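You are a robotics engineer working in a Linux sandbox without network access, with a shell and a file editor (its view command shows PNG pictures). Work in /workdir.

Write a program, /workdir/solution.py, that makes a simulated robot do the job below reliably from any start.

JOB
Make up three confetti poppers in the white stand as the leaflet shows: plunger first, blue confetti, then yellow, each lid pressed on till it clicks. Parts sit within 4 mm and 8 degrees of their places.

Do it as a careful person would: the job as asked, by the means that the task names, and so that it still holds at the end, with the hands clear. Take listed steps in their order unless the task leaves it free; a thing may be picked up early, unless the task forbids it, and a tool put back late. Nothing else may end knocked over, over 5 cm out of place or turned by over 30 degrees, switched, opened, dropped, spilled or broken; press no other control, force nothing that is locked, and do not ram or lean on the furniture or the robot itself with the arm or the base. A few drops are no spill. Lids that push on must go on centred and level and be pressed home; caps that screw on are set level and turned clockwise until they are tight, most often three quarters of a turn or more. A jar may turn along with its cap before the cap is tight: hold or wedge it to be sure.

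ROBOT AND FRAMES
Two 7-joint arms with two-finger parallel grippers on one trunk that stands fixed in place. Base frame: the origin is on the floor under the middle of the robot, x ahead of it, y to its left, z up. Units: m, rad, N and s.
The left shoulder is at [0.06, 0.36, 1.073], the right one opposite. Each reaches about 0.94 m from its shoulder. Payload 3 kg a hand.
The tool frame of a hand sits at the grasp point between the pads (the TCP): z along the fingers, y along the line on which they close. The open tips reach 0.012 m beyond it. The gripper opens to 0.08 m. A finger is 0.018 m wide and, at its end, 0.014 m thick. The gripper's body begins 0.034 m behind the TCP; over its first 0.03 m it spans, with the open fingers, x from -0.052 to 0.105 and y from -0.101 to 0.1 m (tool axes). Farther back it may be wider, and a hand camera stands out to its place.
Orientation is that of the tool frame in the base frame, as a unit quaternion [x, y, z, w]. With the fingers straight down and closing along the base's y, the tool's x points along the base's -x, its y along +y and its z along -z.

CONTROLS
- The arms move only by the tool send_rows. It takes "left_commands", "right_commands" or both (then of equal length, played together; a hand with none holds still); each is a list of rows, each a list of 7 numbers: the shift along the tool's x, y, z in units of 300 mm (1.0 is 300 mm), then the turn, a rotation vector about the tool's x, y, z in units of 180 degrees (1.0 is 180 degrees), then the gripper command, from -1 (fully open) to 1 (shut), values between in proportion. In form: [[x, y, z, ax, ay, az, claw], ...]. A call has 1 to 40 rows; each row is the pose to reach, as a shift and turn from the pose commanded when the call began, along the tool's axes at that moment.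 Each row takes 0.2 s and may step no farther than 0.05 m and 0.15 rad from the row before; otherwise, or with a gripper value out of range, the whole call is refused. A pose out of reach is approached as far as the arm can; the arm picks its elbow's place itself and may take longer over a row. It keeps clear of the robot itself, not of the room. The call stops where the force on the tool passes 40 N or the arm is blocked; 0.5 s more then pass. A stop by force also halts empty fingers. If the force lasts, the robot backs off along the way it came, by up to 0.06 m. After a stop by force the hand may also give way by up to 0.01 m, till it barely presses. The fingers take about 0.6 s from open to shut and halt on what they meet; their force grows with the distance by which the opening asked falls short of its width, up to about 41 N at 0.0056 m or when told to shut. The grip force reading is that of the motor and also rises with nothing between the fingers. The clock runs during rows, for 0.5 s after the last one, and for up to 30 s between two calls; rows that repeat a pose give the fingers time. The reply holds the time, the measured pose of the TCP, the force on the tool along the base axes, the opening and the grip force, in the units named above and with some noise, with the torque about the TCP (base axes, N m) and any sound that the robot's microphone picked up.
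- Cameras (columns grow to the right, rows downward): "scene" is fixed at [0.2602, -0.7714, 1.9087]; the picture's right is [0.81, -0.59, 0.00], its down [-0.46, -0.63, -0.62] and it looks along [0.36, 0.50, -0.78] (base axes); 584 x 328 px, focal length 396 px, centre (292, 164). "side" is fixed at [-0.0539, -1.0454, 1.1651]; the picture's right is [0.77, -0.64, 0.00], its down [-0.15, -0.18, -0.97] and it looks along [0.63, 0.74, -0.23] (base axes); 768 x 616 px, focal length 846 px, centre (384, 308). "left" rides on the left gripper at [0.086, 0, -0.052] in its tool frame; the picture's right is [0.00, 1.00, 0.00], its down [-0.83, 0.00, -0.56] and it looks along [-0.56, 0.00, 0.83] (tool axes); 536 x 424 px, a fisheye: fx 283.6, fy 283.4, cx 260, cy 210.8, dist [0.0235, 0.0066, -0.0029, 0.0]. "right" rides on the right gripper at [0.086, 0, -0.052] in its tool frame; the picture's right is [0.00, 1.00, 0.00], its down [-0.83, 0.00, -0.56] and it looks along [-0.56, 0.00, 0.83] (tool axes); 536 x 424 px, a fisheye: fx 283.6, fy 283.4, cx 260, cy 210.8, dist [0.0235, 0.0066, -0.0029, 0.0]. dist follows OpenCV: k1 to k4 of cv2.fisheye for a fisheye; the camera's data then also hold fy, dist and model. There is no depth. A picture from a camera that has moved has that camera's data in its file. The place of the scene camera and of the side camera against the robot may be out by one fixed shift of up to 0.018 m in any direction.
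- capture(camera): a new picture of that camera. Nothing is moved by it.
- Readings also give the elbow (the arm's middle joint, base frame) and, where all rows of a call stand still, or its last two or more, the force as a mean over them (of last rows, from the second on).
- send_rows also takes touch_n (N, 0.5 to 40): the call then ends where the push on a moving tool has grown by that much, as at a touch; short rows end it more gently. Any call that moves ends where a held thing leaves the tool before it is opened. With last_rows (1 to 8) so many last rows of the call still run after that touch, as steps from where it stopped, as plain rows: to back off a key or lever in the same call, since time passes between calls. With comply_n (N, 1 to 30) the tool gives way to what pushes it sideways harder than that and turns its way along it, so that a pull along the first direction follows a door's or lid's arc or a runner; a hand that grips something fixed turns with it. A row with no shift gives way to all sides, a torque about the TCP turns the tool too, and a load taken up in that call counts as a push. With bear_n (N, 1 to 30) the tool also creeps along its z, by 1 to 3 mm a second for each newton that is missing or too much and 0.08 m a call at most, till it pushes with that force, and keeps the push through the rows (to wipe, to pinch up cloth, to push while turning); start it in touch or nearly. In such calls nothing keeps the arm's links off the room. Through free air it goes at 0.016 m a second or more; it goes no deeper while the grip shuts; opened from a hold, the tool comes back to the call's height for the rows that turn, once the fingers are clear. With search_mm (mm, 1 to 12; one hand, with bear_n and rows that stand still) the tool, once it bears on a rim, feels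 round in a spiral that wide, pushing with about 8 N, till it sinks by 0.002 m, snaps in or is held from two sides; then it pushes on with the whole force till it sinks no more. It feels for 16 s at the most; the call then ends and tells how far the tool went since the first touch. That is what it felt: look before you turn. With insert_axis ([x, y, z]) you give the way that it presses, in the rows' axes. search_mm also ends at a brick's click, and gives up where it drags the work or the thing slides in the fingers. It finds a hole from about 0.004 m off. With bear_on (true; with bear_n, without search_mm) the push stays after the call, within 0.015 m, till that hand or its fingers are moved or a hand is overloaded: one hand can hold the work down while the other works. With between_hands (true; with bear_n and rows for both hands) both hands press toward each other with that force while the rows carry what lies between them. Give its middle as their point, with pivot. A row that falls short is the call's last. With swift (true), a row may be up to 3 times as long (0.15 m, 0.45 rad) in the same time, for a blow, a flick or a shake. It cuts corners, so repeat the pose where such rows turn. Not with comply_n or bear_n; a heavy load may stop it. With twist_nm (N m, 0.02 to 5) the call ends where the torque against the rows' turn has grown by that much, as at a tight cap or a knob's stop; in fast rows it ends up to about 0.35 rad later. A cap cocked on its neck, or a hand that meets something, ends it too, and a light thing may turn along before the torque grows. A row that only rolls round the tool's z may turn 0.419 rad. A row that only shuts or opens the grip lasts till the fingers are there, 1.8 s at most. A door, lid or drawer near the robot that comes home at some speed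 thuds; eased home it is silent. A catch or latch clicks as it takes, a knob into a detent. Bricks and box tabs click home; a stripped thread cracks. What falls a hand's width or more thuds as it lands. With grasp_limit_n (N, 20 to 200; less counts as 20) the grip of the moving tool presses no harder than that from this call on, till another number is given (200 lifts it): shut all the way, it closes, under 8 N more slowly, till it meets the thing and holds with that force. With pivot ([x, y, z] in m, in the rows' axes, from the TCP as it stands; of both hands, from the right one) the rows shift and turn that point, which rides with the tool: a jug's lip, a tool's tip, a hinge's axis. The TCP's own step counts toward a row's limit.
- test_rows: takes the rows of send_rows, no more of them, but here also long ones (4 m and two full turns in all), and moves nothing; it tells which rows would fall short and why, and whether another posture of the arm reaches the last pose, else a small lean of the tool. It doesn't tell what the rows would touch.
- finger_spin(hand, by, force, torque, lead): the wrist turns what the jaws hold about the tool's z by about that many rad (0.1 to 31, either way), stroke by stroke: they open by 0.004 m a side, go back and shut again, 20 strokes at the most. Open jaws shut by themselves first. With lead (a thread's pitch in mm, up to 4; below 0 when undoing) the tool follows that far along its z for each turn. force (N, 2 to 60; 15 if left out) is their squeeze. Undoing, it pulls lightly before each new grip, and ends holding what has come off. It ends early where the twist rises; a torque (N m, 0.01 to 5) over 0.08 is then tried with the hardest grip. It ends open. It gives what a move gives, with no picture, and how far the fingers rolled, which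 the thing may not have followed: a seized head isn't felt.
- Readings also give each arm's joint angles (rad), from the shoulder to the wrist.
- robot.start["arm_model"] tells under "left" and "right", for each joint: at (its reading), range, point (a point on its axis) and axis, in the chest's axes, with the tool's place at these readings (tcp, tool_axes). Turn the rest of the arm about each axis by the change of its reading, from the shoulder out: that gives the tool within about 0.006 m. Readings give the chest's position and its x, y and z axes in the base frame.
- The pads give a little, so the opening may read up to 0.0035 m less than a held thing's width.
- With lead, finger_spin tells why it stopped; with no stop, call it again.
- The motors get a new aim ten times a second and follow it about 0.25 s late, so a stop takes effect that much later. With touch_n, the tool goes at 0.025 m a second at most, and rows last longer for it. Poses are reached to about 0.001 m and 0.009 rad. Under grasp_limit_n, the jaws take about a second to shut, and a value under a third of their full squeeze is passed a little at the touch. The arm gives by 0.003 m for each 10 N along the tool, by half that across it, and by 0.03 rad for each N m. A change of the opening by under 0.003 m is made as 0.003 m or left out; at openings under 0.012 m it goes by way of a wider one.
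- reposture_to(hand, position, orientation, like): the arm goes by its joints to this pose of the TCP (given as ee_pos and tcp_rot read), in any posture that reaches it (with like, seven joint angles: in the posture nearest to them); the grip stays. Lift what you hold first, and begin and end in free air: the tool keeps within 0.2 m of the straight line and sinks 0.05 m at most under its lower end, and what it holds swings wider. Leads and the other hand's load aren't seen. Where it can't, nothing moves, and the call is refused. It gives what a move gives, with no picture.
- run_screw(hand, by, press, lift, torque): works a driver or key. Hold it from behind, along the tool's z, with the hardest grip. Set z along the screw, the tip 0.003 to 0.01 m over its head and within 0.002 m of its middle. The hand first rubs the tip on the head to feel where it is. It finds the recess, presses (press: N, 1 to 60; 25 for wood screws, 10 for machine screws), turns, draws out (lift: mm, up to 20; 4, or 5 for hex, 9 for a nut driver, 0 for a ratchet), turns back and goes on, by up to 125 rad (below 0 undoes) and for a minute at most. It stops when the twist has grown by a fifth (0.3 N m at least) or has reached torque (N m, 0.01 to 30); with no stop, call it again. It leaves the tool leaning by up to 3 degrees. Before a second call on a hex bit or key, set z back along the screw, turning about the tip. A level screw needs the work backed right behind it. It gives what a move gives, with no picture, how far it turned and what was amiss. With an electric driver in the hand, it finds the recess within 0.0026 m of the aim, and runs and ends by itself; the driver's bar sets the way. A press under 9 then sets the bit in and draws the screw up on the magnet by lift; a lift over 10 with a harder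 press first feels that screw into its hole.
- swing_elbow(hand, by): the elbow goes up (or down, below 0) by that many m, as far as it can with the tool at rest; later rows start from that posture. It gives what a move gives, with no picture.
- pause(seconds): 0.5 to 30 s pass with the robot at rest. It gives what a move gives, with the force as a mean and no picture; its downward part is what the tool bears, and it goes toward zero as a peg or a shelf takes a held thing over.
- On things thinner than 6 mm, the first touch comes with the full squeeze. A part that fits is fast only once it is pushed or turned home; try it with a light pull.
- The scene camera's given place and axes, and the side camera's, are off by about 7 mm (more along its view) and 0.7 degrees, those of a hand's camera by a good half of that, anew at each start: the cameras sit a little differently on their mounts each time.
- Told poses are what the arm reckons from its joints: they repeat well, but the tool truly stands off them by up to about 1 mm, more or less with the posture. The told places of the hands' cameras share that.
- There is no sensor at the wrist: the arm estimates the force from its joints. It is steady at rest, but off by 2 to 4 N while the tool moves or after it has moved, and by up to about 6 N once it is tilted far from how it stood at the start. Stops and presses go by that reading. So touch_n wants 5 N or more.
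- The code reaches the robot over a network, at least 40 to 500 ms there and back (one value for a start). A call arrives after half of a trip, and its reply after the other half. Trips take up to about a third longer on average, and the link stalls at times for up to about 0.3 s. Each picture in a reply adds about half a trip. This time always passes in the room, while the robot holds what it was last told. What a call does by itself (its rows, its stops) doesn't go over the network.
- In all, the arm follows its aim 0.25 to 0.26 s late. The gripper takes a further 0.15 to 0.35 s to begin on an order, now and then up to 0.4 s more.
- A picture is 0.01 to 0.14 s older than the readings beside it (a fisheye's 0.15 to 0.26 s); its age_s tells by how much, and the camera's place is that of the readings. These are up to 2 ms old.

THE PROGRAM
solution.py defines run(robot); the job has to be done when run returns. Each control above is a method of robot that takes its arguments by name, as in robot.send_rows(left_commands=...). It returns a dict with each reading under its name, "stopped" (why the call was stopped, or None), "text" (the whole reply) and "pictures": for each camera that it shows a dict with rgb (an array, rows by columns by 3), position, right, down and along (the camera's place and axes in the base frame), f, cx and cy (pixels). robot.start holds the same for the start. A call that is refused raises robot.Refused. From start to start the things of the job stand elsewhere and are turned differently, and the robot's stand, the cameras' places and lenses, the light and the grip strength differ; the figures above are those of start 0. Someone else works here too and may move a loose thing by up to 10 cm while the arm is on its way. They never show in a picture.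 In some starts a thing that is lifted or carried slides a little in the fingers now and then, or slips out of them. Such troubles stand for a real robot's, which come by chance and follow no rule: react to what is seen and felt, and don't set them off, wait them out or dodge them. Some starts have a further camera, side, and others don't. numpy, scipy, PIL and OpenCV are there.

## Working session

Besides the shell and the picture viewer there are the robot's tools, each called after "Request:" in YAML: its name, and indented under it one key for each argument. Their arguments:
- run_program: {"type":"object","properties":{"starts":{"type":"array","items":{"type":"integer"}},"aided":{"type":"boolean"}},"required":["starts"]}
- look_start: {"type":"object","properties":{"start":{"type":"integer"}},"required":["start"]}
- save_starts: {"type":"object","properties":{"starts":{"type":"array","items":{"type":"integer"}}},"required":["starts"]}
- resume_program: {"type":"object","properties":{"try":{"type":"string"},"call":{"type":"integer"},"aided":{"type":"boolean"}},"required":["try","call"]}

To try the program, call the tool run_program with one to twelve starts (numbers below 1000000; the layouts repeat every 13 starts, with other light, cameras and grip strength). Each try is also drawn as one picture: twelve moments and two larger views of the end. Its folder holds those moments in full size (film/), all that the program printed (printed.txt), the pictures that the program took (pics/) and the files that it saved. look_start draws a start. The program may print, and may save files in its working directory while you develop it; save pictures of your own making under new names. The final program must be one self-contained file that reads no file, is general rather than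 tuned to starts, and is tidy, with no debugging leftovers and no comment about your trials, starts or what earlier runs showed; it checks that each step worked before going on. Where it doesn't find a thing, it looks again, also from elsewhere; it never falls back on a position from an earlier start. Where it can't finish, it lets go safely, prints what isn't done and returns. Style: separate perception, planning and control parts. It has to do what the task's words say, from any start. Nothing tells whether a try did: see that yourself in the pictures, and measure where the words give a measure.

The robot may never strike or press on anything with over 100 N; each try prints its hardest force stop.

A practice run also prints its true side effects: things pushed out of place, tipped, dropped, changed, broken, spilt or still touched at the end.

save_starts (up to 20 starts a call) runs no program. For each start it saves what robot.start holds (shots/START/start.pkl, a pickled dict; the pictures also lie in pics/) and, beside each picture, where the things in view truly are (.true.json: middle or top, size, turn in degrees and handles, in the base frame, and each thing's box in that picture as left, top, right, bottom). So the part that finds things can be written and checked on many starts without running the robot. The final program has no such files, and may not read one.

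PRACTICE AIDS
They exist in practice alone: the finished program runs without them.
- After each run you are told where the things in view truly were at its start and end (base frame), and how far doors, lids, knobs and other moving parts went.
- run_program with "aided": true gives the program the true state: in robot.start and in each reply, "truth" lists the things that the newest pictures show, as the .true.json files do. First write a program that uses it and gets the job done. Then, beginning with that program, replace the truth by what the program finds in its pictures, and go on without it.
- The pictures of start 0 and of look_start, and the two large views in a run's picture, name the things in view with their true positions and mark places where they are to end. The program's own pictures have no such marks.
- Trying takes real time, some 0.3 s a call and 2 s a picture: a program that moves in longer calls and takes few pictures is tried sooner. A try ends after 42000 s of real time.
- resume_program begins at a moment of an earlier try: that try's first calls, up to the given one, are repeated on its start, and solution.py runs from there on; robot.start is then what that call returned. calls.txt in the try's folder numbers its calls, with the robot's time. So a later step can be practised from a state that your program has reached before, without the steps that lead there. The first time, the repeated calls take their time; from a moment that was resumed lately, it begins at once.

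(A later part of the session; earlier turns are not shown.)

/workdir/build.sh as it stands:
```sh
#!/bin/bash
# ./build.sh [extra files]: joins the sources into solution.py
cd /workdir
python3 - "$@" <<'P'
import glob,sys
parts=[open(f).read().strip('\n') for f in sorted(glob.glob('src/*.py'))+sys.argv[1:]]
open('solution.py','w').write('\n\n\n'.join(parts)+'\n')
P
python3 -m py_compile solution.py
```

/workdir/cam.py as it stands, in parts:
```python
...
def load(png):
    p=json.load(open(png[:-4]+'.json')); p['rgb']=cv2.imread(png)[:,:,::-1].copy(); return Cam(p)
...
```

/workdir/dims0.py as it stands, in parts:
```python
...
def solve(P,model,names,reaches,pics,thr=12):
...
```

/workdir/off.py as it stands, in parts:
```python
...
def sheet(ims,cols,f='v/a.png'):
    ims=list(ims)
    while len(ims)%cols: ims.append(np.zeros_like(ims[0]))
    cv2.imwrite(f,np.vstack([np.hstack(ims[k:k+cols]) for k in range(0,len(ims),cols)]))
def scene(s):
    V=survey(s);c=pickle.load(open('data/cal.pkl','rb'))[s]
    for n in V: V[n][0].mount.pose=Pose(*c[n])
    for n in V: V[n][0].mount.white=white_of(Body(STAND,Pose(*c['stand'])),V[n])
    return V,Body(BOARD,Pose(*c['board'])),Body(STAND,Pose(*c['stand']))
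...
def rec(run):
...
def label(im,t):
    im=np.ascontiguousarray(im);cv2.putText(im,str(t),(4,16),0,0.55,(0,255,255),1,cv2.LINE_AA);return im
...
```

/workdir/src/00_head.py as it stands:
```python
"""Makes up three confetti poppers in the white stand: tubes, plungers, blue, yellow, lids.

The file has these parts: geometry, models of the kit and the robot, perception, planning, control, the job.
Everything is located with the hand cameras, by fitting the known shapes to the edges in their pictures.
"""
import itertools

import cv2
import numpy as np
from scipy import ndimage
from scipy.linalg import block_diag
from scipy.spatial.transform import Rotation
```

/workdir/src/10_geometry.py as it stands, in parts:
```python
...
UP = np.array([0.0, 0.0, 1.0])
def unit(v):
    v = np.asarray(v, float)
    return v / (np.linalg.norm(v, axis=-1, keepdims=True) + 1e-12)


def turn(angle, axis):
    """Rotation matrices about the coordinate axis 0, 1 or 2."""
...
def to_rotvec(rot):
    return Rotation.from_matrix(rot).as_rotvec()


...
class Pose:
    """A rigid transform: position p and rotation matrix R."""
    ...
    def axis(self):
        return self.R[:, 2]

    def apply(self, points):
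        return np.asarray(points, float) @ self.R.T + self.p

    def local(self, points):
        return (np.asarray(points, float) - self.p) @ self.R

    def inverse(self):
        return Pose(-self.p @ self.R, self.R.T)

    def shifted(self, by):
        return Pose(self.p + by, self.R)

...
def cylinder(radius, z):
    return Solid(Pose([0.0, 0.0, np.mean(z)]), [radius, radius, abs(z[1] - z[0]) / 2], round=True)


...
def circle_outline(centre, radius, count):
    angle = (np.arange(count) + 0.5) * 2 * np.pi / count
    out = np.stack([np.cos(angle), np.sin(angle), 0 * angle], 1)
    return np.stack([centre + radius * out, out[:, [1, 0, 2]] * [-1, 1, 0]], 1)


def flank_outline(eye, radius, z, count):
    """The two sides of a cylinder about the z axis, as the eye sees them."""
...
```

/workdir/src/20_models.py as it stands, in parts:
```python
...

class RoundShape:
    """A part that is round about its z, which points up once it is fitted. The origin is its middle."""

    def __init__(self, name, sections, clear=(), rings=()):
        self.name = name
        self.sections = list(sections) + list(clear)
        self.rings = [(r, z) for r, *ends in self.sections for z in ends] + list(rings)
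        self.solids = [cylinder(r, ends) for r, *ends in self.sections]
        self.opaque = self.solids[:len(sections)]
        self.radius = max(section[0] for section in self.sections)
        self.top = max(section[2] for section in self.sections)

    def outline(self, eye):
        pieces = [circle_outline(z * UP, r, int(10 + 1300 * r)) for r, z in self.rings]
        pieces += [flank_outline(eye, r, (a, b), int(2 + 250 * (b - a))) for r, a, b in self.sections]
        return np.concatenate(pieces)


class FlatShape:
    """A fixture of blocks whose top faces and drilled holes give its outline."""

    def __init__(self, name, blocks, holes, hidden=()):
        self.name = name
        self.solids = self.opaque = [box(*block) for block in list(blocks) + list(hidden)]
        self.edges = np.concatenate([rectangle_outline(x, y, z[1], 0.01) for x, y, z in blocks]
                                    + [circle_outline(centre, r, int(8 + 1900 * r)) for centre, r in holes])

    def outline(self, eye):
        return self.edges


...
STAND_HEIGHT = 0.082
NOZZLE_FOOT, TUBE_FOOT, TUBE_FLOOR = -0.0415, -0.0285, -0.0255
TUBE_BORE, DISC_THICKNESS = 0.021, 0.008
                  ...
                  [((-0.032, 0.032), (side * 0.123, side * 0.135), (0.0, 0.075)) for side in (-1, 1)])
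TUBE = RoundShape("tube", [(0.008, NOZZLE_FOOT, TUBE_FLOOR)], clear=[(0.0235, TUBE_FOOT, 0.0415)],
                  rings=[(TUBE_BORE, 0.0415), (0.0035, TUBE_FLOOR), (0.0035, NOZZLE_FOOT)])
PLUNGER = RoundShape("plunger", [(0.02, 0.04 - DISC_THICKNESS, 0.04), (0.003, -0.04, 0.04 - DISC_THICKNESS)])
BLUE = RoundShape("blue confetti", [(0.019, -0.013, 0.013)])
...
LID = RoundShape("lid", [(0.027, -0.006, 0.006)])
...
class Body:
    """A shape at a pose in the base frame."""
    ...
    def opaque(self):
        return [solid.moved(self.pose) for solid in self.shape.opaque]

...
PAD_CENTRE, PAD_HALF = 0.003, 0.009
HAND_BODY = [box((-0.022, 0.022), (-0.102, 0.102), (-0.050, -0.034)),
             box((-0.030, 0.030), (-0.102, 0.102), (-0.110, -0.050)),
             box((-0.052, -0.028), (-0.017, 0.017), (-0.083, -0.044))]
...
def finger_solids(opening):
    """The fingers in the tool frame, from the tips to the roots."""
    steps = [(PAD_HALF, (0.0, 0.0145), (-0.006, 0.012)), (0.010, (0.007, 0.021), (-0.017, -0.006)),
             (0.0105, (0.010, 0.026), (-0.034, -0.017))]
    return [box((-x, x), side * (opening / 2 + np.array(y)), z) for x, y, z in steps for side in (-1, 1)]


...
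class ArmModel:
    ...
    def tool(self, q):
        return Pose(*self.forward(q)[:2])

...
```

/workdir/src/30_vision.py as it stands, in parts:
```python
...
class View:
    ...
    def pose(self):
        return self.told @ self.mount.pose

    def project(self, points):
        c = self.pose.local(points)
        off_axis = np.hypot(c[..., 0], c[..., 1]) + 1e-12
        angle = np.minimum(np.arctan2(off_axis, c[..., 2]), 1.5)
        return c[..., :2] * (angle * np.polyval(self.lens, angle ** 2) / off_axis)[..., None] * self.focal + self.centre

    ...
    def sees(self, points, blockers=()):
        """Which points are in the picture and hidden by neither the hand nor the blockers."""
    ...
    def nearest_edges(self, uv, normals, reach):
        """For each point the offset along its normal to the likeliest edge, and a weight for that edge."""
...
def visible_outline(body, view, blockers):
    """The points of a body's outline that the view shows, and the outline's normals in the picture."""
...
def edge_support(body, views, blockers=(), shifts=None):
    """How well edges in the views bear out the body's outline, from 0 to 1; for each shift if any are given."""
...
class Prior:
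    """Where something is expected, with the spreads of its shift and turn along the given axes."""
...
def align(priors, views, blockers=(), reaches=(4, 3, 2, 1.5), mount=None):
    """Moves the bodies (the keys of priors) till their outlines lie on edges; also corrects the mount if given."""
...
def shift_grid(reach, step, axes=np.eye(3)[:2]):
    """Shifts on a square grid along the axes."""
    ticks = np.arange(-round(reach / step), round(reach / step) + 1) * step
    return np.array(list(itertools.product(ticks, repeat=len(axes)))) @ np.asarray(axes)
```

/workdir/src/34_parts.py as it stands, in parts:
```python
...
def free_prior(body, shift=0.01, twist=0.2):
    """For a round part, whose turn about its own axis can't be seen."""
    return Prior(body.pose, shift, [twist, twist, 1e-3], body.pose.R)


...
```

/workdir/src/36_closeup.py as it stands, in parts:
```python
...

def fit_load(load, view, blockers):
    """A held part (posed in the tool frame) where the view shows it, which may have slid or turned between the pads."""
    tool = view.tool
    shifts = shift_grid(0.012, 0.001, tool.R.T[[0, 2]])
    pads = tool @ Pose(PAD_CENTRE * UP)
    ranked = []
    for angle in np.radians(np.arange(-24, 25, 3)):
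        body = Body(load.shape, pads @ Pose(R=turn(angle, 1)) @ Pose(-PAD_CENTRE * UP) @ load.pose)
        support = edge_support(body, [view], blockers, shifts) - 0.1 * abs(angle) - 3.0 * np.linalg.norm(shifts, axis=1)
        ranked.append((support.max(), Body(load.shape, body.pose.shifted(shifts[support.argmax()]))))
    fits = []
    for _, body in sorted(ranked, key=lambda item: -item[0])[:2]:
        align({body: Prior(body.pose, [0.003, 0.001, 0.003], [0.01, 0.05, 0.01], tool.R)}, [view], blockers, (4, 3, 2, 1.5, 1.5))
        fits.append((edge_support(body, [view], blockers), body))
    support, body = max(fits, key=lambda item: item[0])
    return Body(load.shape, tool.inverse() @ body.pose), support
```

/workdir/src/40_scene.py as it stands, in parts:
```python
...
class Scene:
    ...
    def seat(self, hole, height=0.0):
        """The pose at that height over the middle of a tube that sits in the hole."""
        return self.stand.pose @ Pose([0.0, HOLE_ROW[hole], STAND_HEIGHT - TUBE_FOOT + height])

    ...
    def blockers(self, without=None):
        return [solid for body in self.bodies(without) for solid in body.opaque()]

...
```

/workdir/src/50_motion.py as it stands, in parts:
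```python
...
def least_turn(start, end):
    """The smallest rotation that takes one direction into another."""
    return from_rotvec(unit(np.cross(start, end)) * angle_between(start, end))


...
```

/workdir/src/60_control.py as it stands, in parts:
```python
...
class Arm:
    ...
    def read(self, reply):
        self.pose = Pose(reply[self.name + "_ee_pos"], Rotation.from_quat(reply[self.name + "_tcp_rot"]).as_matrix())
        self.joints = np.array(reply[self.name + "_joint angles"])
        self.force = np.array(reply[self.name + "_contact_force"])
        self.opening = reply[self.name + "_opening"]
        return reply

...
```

View /workdir/v/a.png

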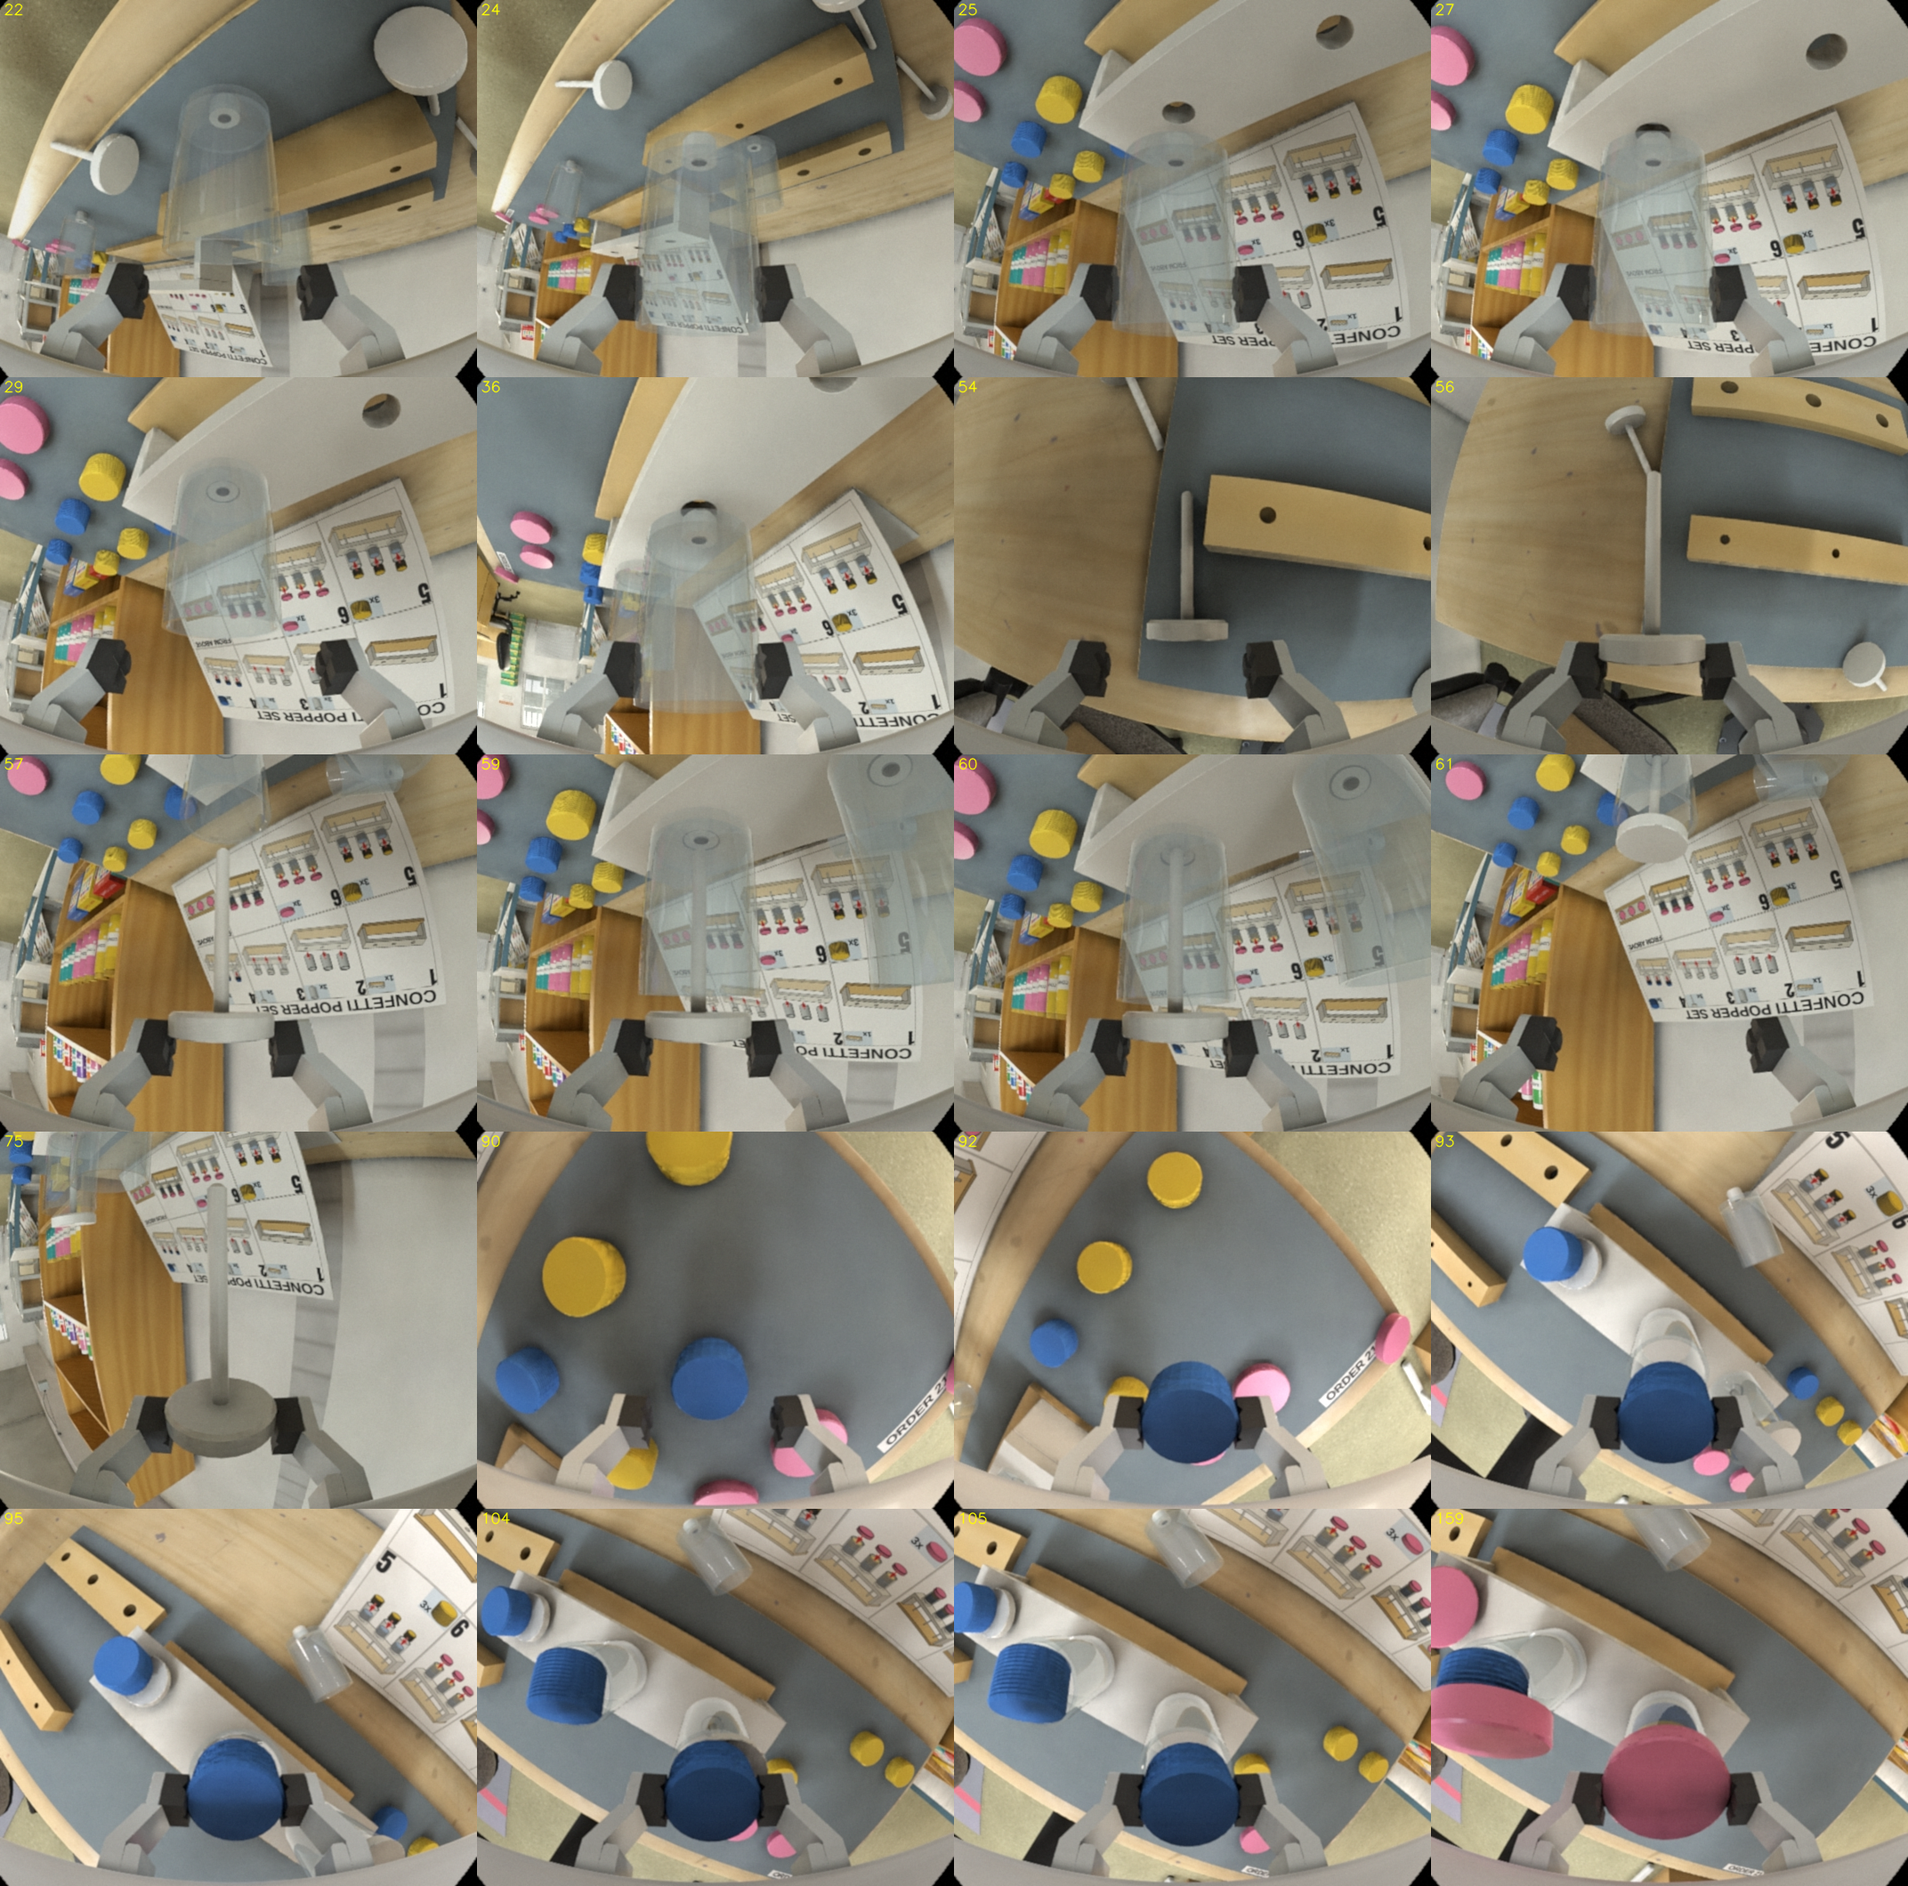

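```bash
cd /workdir && cat >> off.py <<'E'
def zoom(v,body,centre,size=(150,250),k=3,gain=1.0,dots=True):
    c=v.project(centre);im=cv2.getRectSubPix(v.rgb[:,:,::-1].copy(),size,(float(round(c[0])),float(round(c[1]))))
    im=np.clip((im-im.mean())*gain+128,0,255) if gain!=1 else im
    im=cv2.resize(im,None,fx=k,fy=k,interpolation=cv2.INTER_CUBIC).clip(0,255).astype(np.uint8)
    o=np.round(c)-(np.array(size)-1)/2
    for b in (body if dots else []):
        for u in v.project(visible_outline(b,v,[])[0]):
            u=(u-o+0.5)*k-0.5;cv2.circle(im,(int(u[0]*16),int(u[1]*16)),14,(0,0,255),-1,cv2.LINE_AA,4)
    return im
def held(v,load=None): 
    l=load or v.load;return Body(l.shape,v.tool@l.pose)
E
export OMP_NUM_THREADS=1; python3 - <<'E'
from off import *
R=rec('007_start1');ims=[]
for k,l in ((24,24),(25,24),(36,35),(56,57),(59,59)):
    v=R[k];b=held(v,R[l].load);ims.append(label(zoom(v,[b],b.pose.p,(150,260),2.6,1.8),k))
for k,l in ((92,92),(102,102),(155,155),(104,104),(159,155)):
    v=R[k];b=held(v,R[l].load);ims.append(label(zoom(v,[b],b.pose.p+[0,0,-.015],(150,260),2.6,1.5),k))
sheet(ims,5)
E
```

```text
(no output)
```

View /workdir/v/a.png

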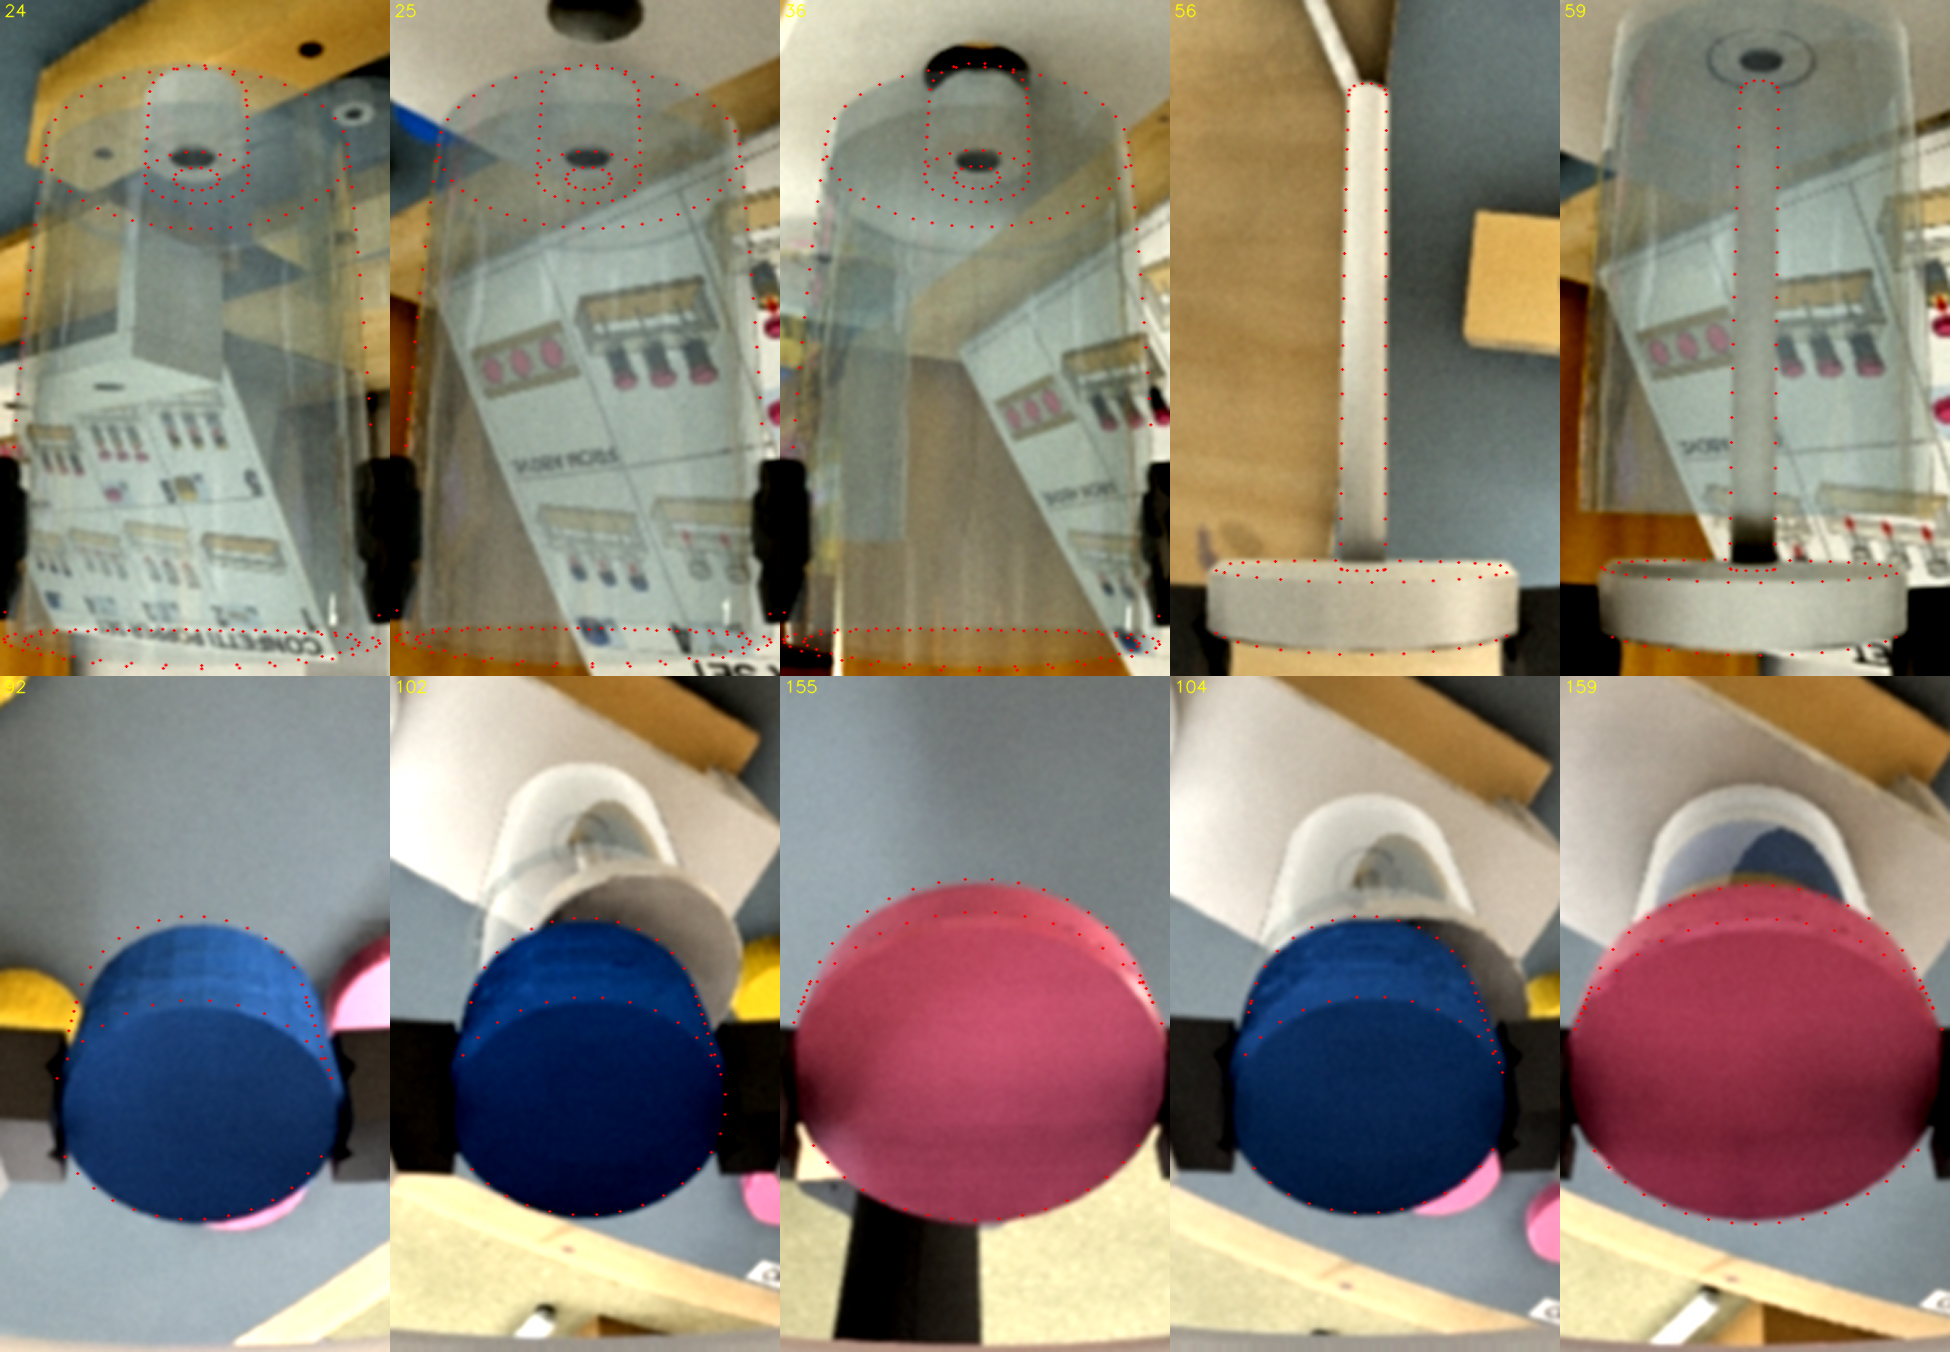

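```bash
cd /workdir && export OMP_NUM_THREADS=1; python3 - <<'E'
from off import *
R=rec('007_start1');ims=[]
for k in (22,31,32):
    v=R[k];b=min([x for x in v.scene.loose if x.shape is TUBE],key=lambda x:np.linalg.norm(x.pose.p-v.tool.p));ims.append(label(zoom(v,[b],b.pose.p,(150,250),3.2,2.5,False),k))
v=R[29];b=Body(TUBE,v.scene.seat(0));ims.append(label(zoom(v,[b],b.pose.p,(150,250),3.2,2.5,False),29))
sheet(ims,4)
E
```

```text
(no output)
```

View /workdir/v/a.png

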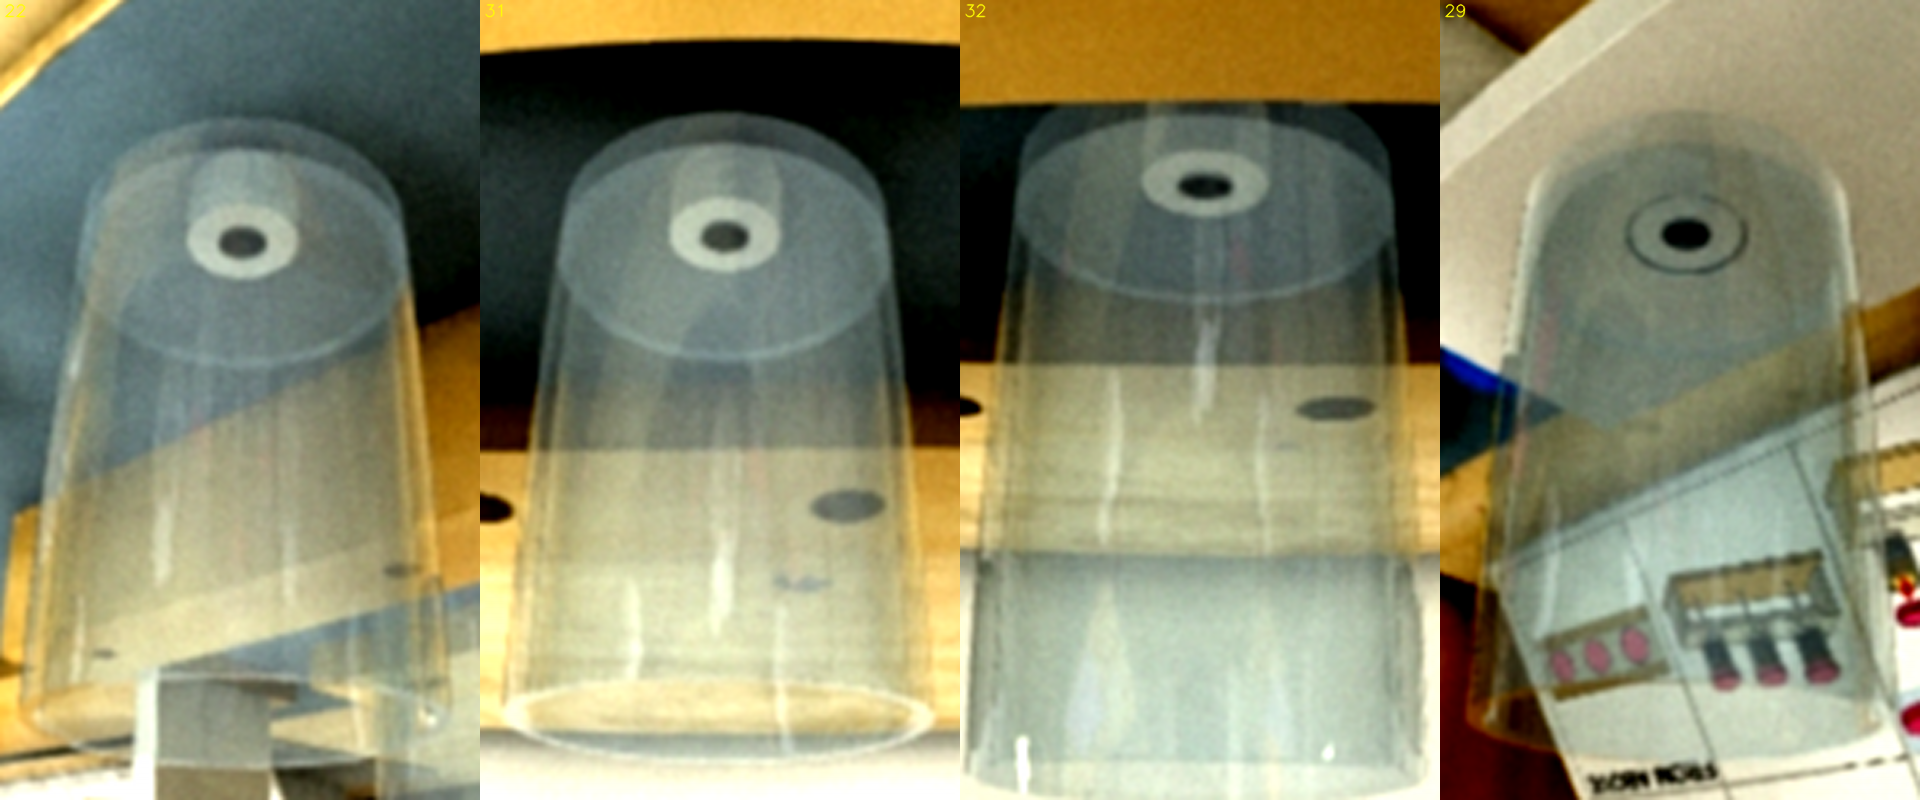

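```bash
cd /workdir && cat > dims2.py <<'E'
from off import *
R=rec('007_start1')
class Par:
    def __init__(s,base,rings,flanks): s.base=base;s.rings=[list(r) for r in rings];s.flanks=flanks;s.name='p';s.opaque=base.opaque;s.solids=base.solids
    def outline(s,eye):
        return np.concatenate([circle_outline(z*UP,r,int(10+1300*r)) for r,z in s.rings]+[flank_outline(eye,s.rings[a][0],(s.rings[a][1],s.rings[b][1]),12) for a,b in s.flanks])
class One:
    def __init__(s,par,k): s.par=par;s.k=k;s.opaque=par.opaque
    def outline(s,eye): r,z=s.par.rings[s.k];return circle_outline(z*UP,r,60)
def fit(par,obs,rebuild,iters=5):
    for it in range(iters):
        par.opaque=rebuild(par.rings)
        for b,vs,bl in obs: align({b:free_prior(b,0.003,0.05)},vs,bl,(3,2,1.5))
        rep=[]
        for k in range(len(par.rings)):
            A=[];o=[];w=[]
            for b,vs,bl in obs:
                for v in vs:
                    P,N=visible_outline(Body(One(par,k),b.pose),v,bl)
                    if len(P)<3: continue
                    uv=v.project(P);off,wt=v.nearest_edges(uv,N,2.5);l=b.pose.local(P);rad=unit(l*[1,1,0])@b.pose.R.T
                    A.append(np.stack([((v.project(P+1e-5*d)-uv)*N).sum(1)/1e-5 for d in (rad,b.pose.axis)],1));o.append(off);w.append(wt)
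            if not A: rep.append('-');continue
            A=np.concatenate(A);o=np.concatenate(o);w=np.concatenate(w);x=np.zeros(2)
            for sc in (1.5,1,.7,.5):
                ww=w/(1+((o-A@x)/sc)**2);x=np.linalg.solve(A.T@(A*ww[:,None])+np.eye(2)*1e7,A.T@(ww*o))
            par.rings[k][0]+=x[0];par.rings[k][1]+=x[1];rep.append(f'r{par.rings[k][0]*1e3:.2f} z{par.rings[k][1]*1e3:.2f} w{w.mean():.2f} in{np.mean(np.abs(o-A@x)<0.6):.2f}')
    print(par.base.name,' | '.join(rep))
def gather(par,shape,groups,surv):
    obs=[]
    for g in groups:
        v=R[g[-1]];b=min([x for x in v.scene.loose if x.shape is shape],key=lambda x:np.linalg.norm(x.pose.p-v.tool.p))
        sv=[R[k] for k in range(21)];sv=[x for x in sv if x.arm==v.arm and x.sees(b.pose.p[None])[0] and np.linalg.norm(x.pose.p-b.pose.p)<0.33]
        obs.append((Body(par,b.pose),[R[k] for k in g]+sv,v.scene.blockers(b)))
    return obs
p=Par(TUBE,[(.008,-.0415),(.008,-.0285),(.0035,-.0285),(.0235,-.0285),(.0225,-.0225),(.0235,.0415),(.0215,.0415)],[(0,1),(3,5)])
obs=gather(p,TUBE,[(21,22,23),(30,31,32)],0)
for s in (2,3,6,7,9,11,12):
    V,b,st=scene(s)
    for k,pp,RR in pickle.load(open(f'data/parts{s}.pkl','rb')):
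        if k=='tube': obs.append((Body(p,Pose(pp,RR)),[v for v in V['left'] if np.linalg.norm(v.pose.p-pp)<0.3],b.opaque()+st.opaque()))
fit(p,obs,lambda r:[cylinder(r[0][0],(r[0][1],r[1][1]))])
print('z of upright',[round((b.pose.p[2]-0.749)*1e3,1) for b,_,_ in obs if b.pose.axis[2]>.9])
p=Par(PLUNGER,[(.003,-.04),(.003,.032),(.02,.032),(.02,.04)],[(0,1),(2,3)])
fit(p,gather(p,PLUNGER,[(53,54,55),(62,63,64),(71,72,73)],0),lambda r:[cylinder(r[0][0],(r[0][1],r[1][1])),cylinder(min(r[2][0],r[3][0]),(r[2][1],r[3][1]))])
p=Par(BLUE,[(.019,-.013),(.019,.013)],[(0,1)])
obs=gather(p,BLUE,[(80,81,82),(89,90,91),(98,99,100)],0);fit(p,obs,lambda r:[cylinder(min(r[0][0],r[1][0]),(r[0][1],r[1][1]))]);print([b.pose.p*1e3 for b,_,_ in obs])
p=Par(LID,[(.027,-.006),(.027,.005),(.026,.006)],[(0,1)])
obs=gather(p,LID,[(152,153,154)],0);fit(p,obs,lambda r:[cylinder(min(r[0][0],r[1][0]),(r[0][1],r[1][1]))]);print([b.pose.p*1e3 for b,_,_ in obs])
E
export OMP_NUM_THREADS=1; python3 dims2.py; grep -c . runs/007_start1/calls.txt; tail -22 runs/007_start1/calls.txt | cut -c1-220; ls -la runs/007_start1/rec.pkl; du -sh runs; df -h /workdir | tail -1
```

```text
tube r7.07 z-41.36 w0.84 in0.54 | r7.92 z-28.48 w0.98 in0.92 | r3.16 z-28.23 w1.00 in0.96 | r23.29 z-28.50 w0.81 in0.58 | r23.57 z-22.67 w0.87 in0.66 | r23.44 z41.53 w0.90 in0.74 | r20.94 z41.22 w0.87 in0.59
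z of upright [np.float64(41.9), np.float64(41.8), np.float64(32.4), np.float64(41.1), np.float64(41.9), np.float64(36.5), np.float64(41.4), np.float64(40.8), np.float64(40.3), np.float64(41.2), np.float64(41.9), np.float64(41.5), np.float64(33.3), np.float64(40.8), np.float64(39.8), np.float64(32.5), np.float64(41.1), np.float64(32.3), np.float64(41.1), np.float64(43.6)]
plunger r2.53 z-39.78 w0.98 in0.56 | r3.10 z30.99 w0.89 in0.37 | r19.89 z32.08 w0.88 in0.47 | r19.71 z39.89 w0.96 in0.69
blue confetti r18.43 z-11.56 w1.00 in0.68 | r18.88 z12.77 w0.95 in0.57
[array([ 775.2586, -376.7015,  760.9085]), array([ 762.9519, -265.4597,  761.1107]), array([ 848.1549, -180.1162,  761.2048])]
lid r26.87 z-6.07 w0.94 in0.73 | r26.84 z5.07 w1.00 in0.88 | r26.84 z5.07 w1.00 in0.88
[array([ 673.3745, -180.1082,  755.2097])]
769
748 894.2 s send_rows
749 895.3 s pause
750 895.4 s capture
751 896.3 s send_rows
752 897.4 s pause
753 900.9 s send_rows
754 901.9 s pause
755 903.0 s pause
756 903.0 s capture
757 904.3 s send_rows
758 905.5 s send_rows
759 906.7 s send_rows
760 907.8 s send_rows
761 909.5 s send_rows
762 910.6 s send_rows
763 911.8 s send_rows
764 913.4 s send_rows
765 914.5 s pause
766 915.4 s send_rows
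767 916.4 s send_rows
768 917.4 s pause
769 917.5 s capture
-rw-r--r-- 1 agent agent 50975196 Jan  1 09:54 runs/007_start1/rec.pkl
398M	runs
/dev/vda        252G  2.0G   80G   3% /
```

```bash
cd /workdir && grep STOP runs/007_start1/log.txt | cut -c12- | sed 's/row [0-9]*//' | sort | uniq -c | sort -rn | head -4 | cut -c1-420; python3 - <<'E'
s=open('src/20_models.py').read()
a=s.index('class RoundShape');b=s.index('class FlatShape')
s=s[:a]+'''class RoundShape:
    """A part that is round about its z, which points up once it is fitted. The origin is its middle.

    Sections are (radius, from, to). Those that are seen stop short of bevels; rings are further edges (radius, z).
    """

    def __init__(self, name, sections, seen, clear=(), rings=()):
        self.name = name
        self.solids = [cylinder(r, ends) for r, *ends in sections]
        self.opaque = [cylinder(r, ends) for r, *ends in seen]
        self.radius = max(section[0] for section in sections)
        self.top = max(section[2] for section in sections)
        self.flanks = list(seen) + list(clear)
        rings = [(r, z) for r, *ends in self.flanks for z in ends] + list(rings)
        self.rings = np.concatenate([circle_outline(z * UP, r, int(20 + 800 * r)) for r, z in rings])

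    def outline(self, eye):
        return np.concatenate([self.rings] + [flank_outline(eye, r, (a, b), int(2 + 250 * (b - a)))
                                              for r, a, b in self.flanks])


'''+s[b:]
s=s.replace("-0.0415, -0.0285, -0.0255","-0.0415, -0.0285, -0.0225")
a=s.index('TUBE = RoundShape');b=s.index('BENCH =')
s=s[:a]+'''TUBE = RoundShape("tube", [(0.008, NOZZLE_FOOT, TUBE_FOOT), (0.0235, TUBE_FOOT, 0.0415)], [(0.008, -0.0408, TUBE_FOOT)],
                  clear=[(0.0234, TUBE_FOOT, 0.0415)], rings=[(TUBE_BORE, 0.0413), (0.0235, TUBE_FLOOR), (0.0032, TUBE_FOOT)])
PLUNGER = RoundShape("plunger", [(0.02, 0.032, 0.04), (0.003, -0.04, 0.032)],
                     [(0.0199, 0.032, 0.0398), (0.003, -0.0395, 0.032)])
BLUE = RoundShape("blue confetti", [(0.019, -0.013, 0.013)], [(0.0187, -0.0126, 0.012)])
YELLOW = RoundShape("yellow confetti", [(0.019, -0.013, 0.013)], [(0.0187, -0.0126, 0.012)])
LID = RoundShape("lid", [(0.027, -0.006, 0.006)], [(0.0269, -0.006, 0.005)])

'''+s[b:]
open('src/20_models.py','w').write(s)
s=open('src/00_head.py').read().replace("import itertools","import copy\nimport itertools");open('src/00_head.py','w').write(s)
s=open('src/30_vision.py').read()
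s=s.replace('''    def project(self, points):''','''    def in_tool_frame(self):
        """The same picture for things that are posed in the frame of the tool."""
        view = copy.copy(self)
        view.told, view.tool = self.tool.inverse() @ self.told, Pose()
        view.hand = finger_solids(self.opening) + HAND_BODY
        return view

    def project(self, points):''')
open('src/30_vision.py','w').write(s)
s=open('src/36_closeup.py').read()
a=s.index('def fit_load')
s=s[:a]+'''def settle_load(load, views, spread):
    """A held part aligned to views in the tool frame: the pads leave it free only to slide and turn between them."""
    fitted = Body(load.shape, load.pose)
    prior = Prior(load.pose, [spread, 0.001, spread], [0.005, 8 * spread, 0.005])
    align({fitted: prior}, views, (), (4, 3, 2, 1.5, 1.5))
    return edge_support(fitted, views), fitted


def fit_load(load, views):
    """A held part (posed in the tool frame) where the views show it, its support, and whether it has slid."""
    views = [view.in_tool_frame() for view in views]
    shifts = shift_grid(0.014, 0.001, np.eye(3)[[0, 2]])
    ranked = []
    for angle in np.radians(np.arange(-30, 31, 3)):
        pose = Pose(PAD_CENTRE * UP, turn(angle, 1)) @ Pose(-PAD_CENTRE * UP) @ load.pose
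        merit = edge_support(Body(load.shape, pose), views, (), shifts) - 0.2 * abs(angle) - 3.0 * np.linalg.norm(shifts, axis=1)
        ranked.append((merit.max(), Body(load.shape, pose.shifted(shifts[merit.argmax()]))))
    moved = max((settle_load(body, views, 0.002) for _, body in sorted(ranked, key=lambda item: -item[0])[:2]),
                key=lambda item: item[0])
    stayed = settle_load(load, views, 0.001)
    slid = moved[0] > stayed[0] + 0.06
    support, fitted = moved if slid else stayed
    return fitted, support, slid, stayed[0], moved[0]
'''
open('src/36_closeup.py','w').write(s)
E
./build.sh; export OMP_NUM_THREADS=1; python3 - <<'E'
from off import *
R=rec('007_start1')
for g in ((24,28),(33,37),(56,60),(65,69),(74,78),(83,87),(92,96),(101,105),(155,159)):
    nom=R[g[0]].load;o=nom.shape.name[:4]
    for k in range(g[0],g[1]+1):
        f,sup,slid,a,b=fit_load(nom,[R[k]])
        tip=np.array([0,0,-nom.shape.top]);d=(f.pose.apply(tip)-nom.pose.apply(tip))*1e3
        d=nom.pose.R.T@d
        o+=f' | {a:.2f} {b:.2f} {d[0]:.1f},{d[1]:.1f},{d[2]:.1f} {np.degrees(to_rotvec(least_turn(nom.pose.axis,f.pose.axis)))[1]:.1f}'
    print(o)
E
```

```text
      4  stopped in  (right hand): the force on the tool changed by as much as was asked; the commanded pose now lies on the row's line, as far along as the tool got
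      3  stopped in  (left hand): the force on the tool changed by as much as was asked; the commanded pose now lies on the row's line, as far along as the tool got
      1  stopped in  (right hand): the force on the tool passed its limit at 44 N (the readings are from after the stop); the commanded pose is now the measured one
      1  stopped in  (right hand): the force on the tool passed its limit at 40 N (the readings are from after the stop); the commanded pose is now the measured one
tube | 0.35 0.35 0.7,0.7,-0.4 0.3 | 0.33 0.33 0.9,0.2,-0.3 0.4 | 0.37 0.37 0.7,0.4,-0.3 0.3 | 0.38 0.38 0.8,0.2,-0.4 0.4 | 0.43 0.43 1.2,0.1,-0.6 0.5
tube | 0.41 0.41 0.3,-0.0,-0.4 -0.0 | 0.40 0.40 0.5,0.6,-0.2 0.1 | 0.42 0.42 0.7,0.5,-0.3 0.1 | 0.41 0.41 0.3,0.6,-0.4 0.2 | 0.42 0.42 -0.4,0.3,-0.1 -0.4
plun | 0.62 0.62 0.1,-0.4,-1.1 -0.0 | 0.49 0.51 0.6,0.2,-1.3 0.2 | 0.46 0.43 -0.8,0.4,0.8 -0.9 | 0.45 0.47 -0.7,0.4,0.6 -0.9 | 0.46 0.47 1.4,0.3,-0.1 0.7
plun | 0.60 0.64 0.2,-0.3,-0.2 0.3 | 0.44 0.53 1.8,0.2,0.9 4.2 | 0.48 0.50 1.0,-0.1,0.0 0.5 | 0.48 0.50 1.2,0.5,-0.1 0.5 | 0.46 0.49 1.2,-0.2,0.1 0.4
plun | 0.60 0.61 1.2,-0.4,0.6 0.3 | 0.61 0.61 0.2,0.5,0.6 -0.0 | 0.63 0.60 0.3,0.6,0.4 -0.1 | 0.63 0.61 0.1,0.5,1.0 0.1 | 0.63 0.59 0.5,0.5,0.6 -0.1
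blue | 0.61 0.61 -0.8,0.9,0.9 0.1 | 0.60 0.60 -0.8,1.0,0.6 0.1 | 0.57 0.62 -0.7,1.2,0.7 0.2 | 0.58 0.58 -0.5,0.9,1.0 0.2 | 0.58 0.59 -0.6,1.0,1.0 0.2
blue | 0.62 0.62 -0.3,-1.0,1.5 0.0 | 0.59 0.59 -0.0,0.2,1.8 -0.1 | 0.56 0.56 -0.4,0.4,2.3 -0.2 | 0.56 0.57 0.0,0.3,2.1 -0.2 | 0.53 0.57 -0.7,-0.4,1.0 -0.0
blue | 0.54 0.54 -0.7,1.5,1.4 -0.1 | 0.61 0.62 -1.4,1.0,1.4 -0.2 | 0.59 0.59 -1.0,0.8,1.3 -0.1 | 0.61 0.61 -1.2,0.8,1.6 -0.1 | 0.28 0.61 -1.2,0.5,4.3 0.2
lid | 0.62 0.63 -0.3,-0.4,1.3 -0.2 | 0.58 0.61 0.3,0.8,1.1 -0.2 | 0.62 0.61 0.5,0.7,1.0 -0.2 | 0.63 0.63 0.3,0.9,0.8 -0.2 | 0.61 0.60 0.4,0.4,0.6 -0.1
```

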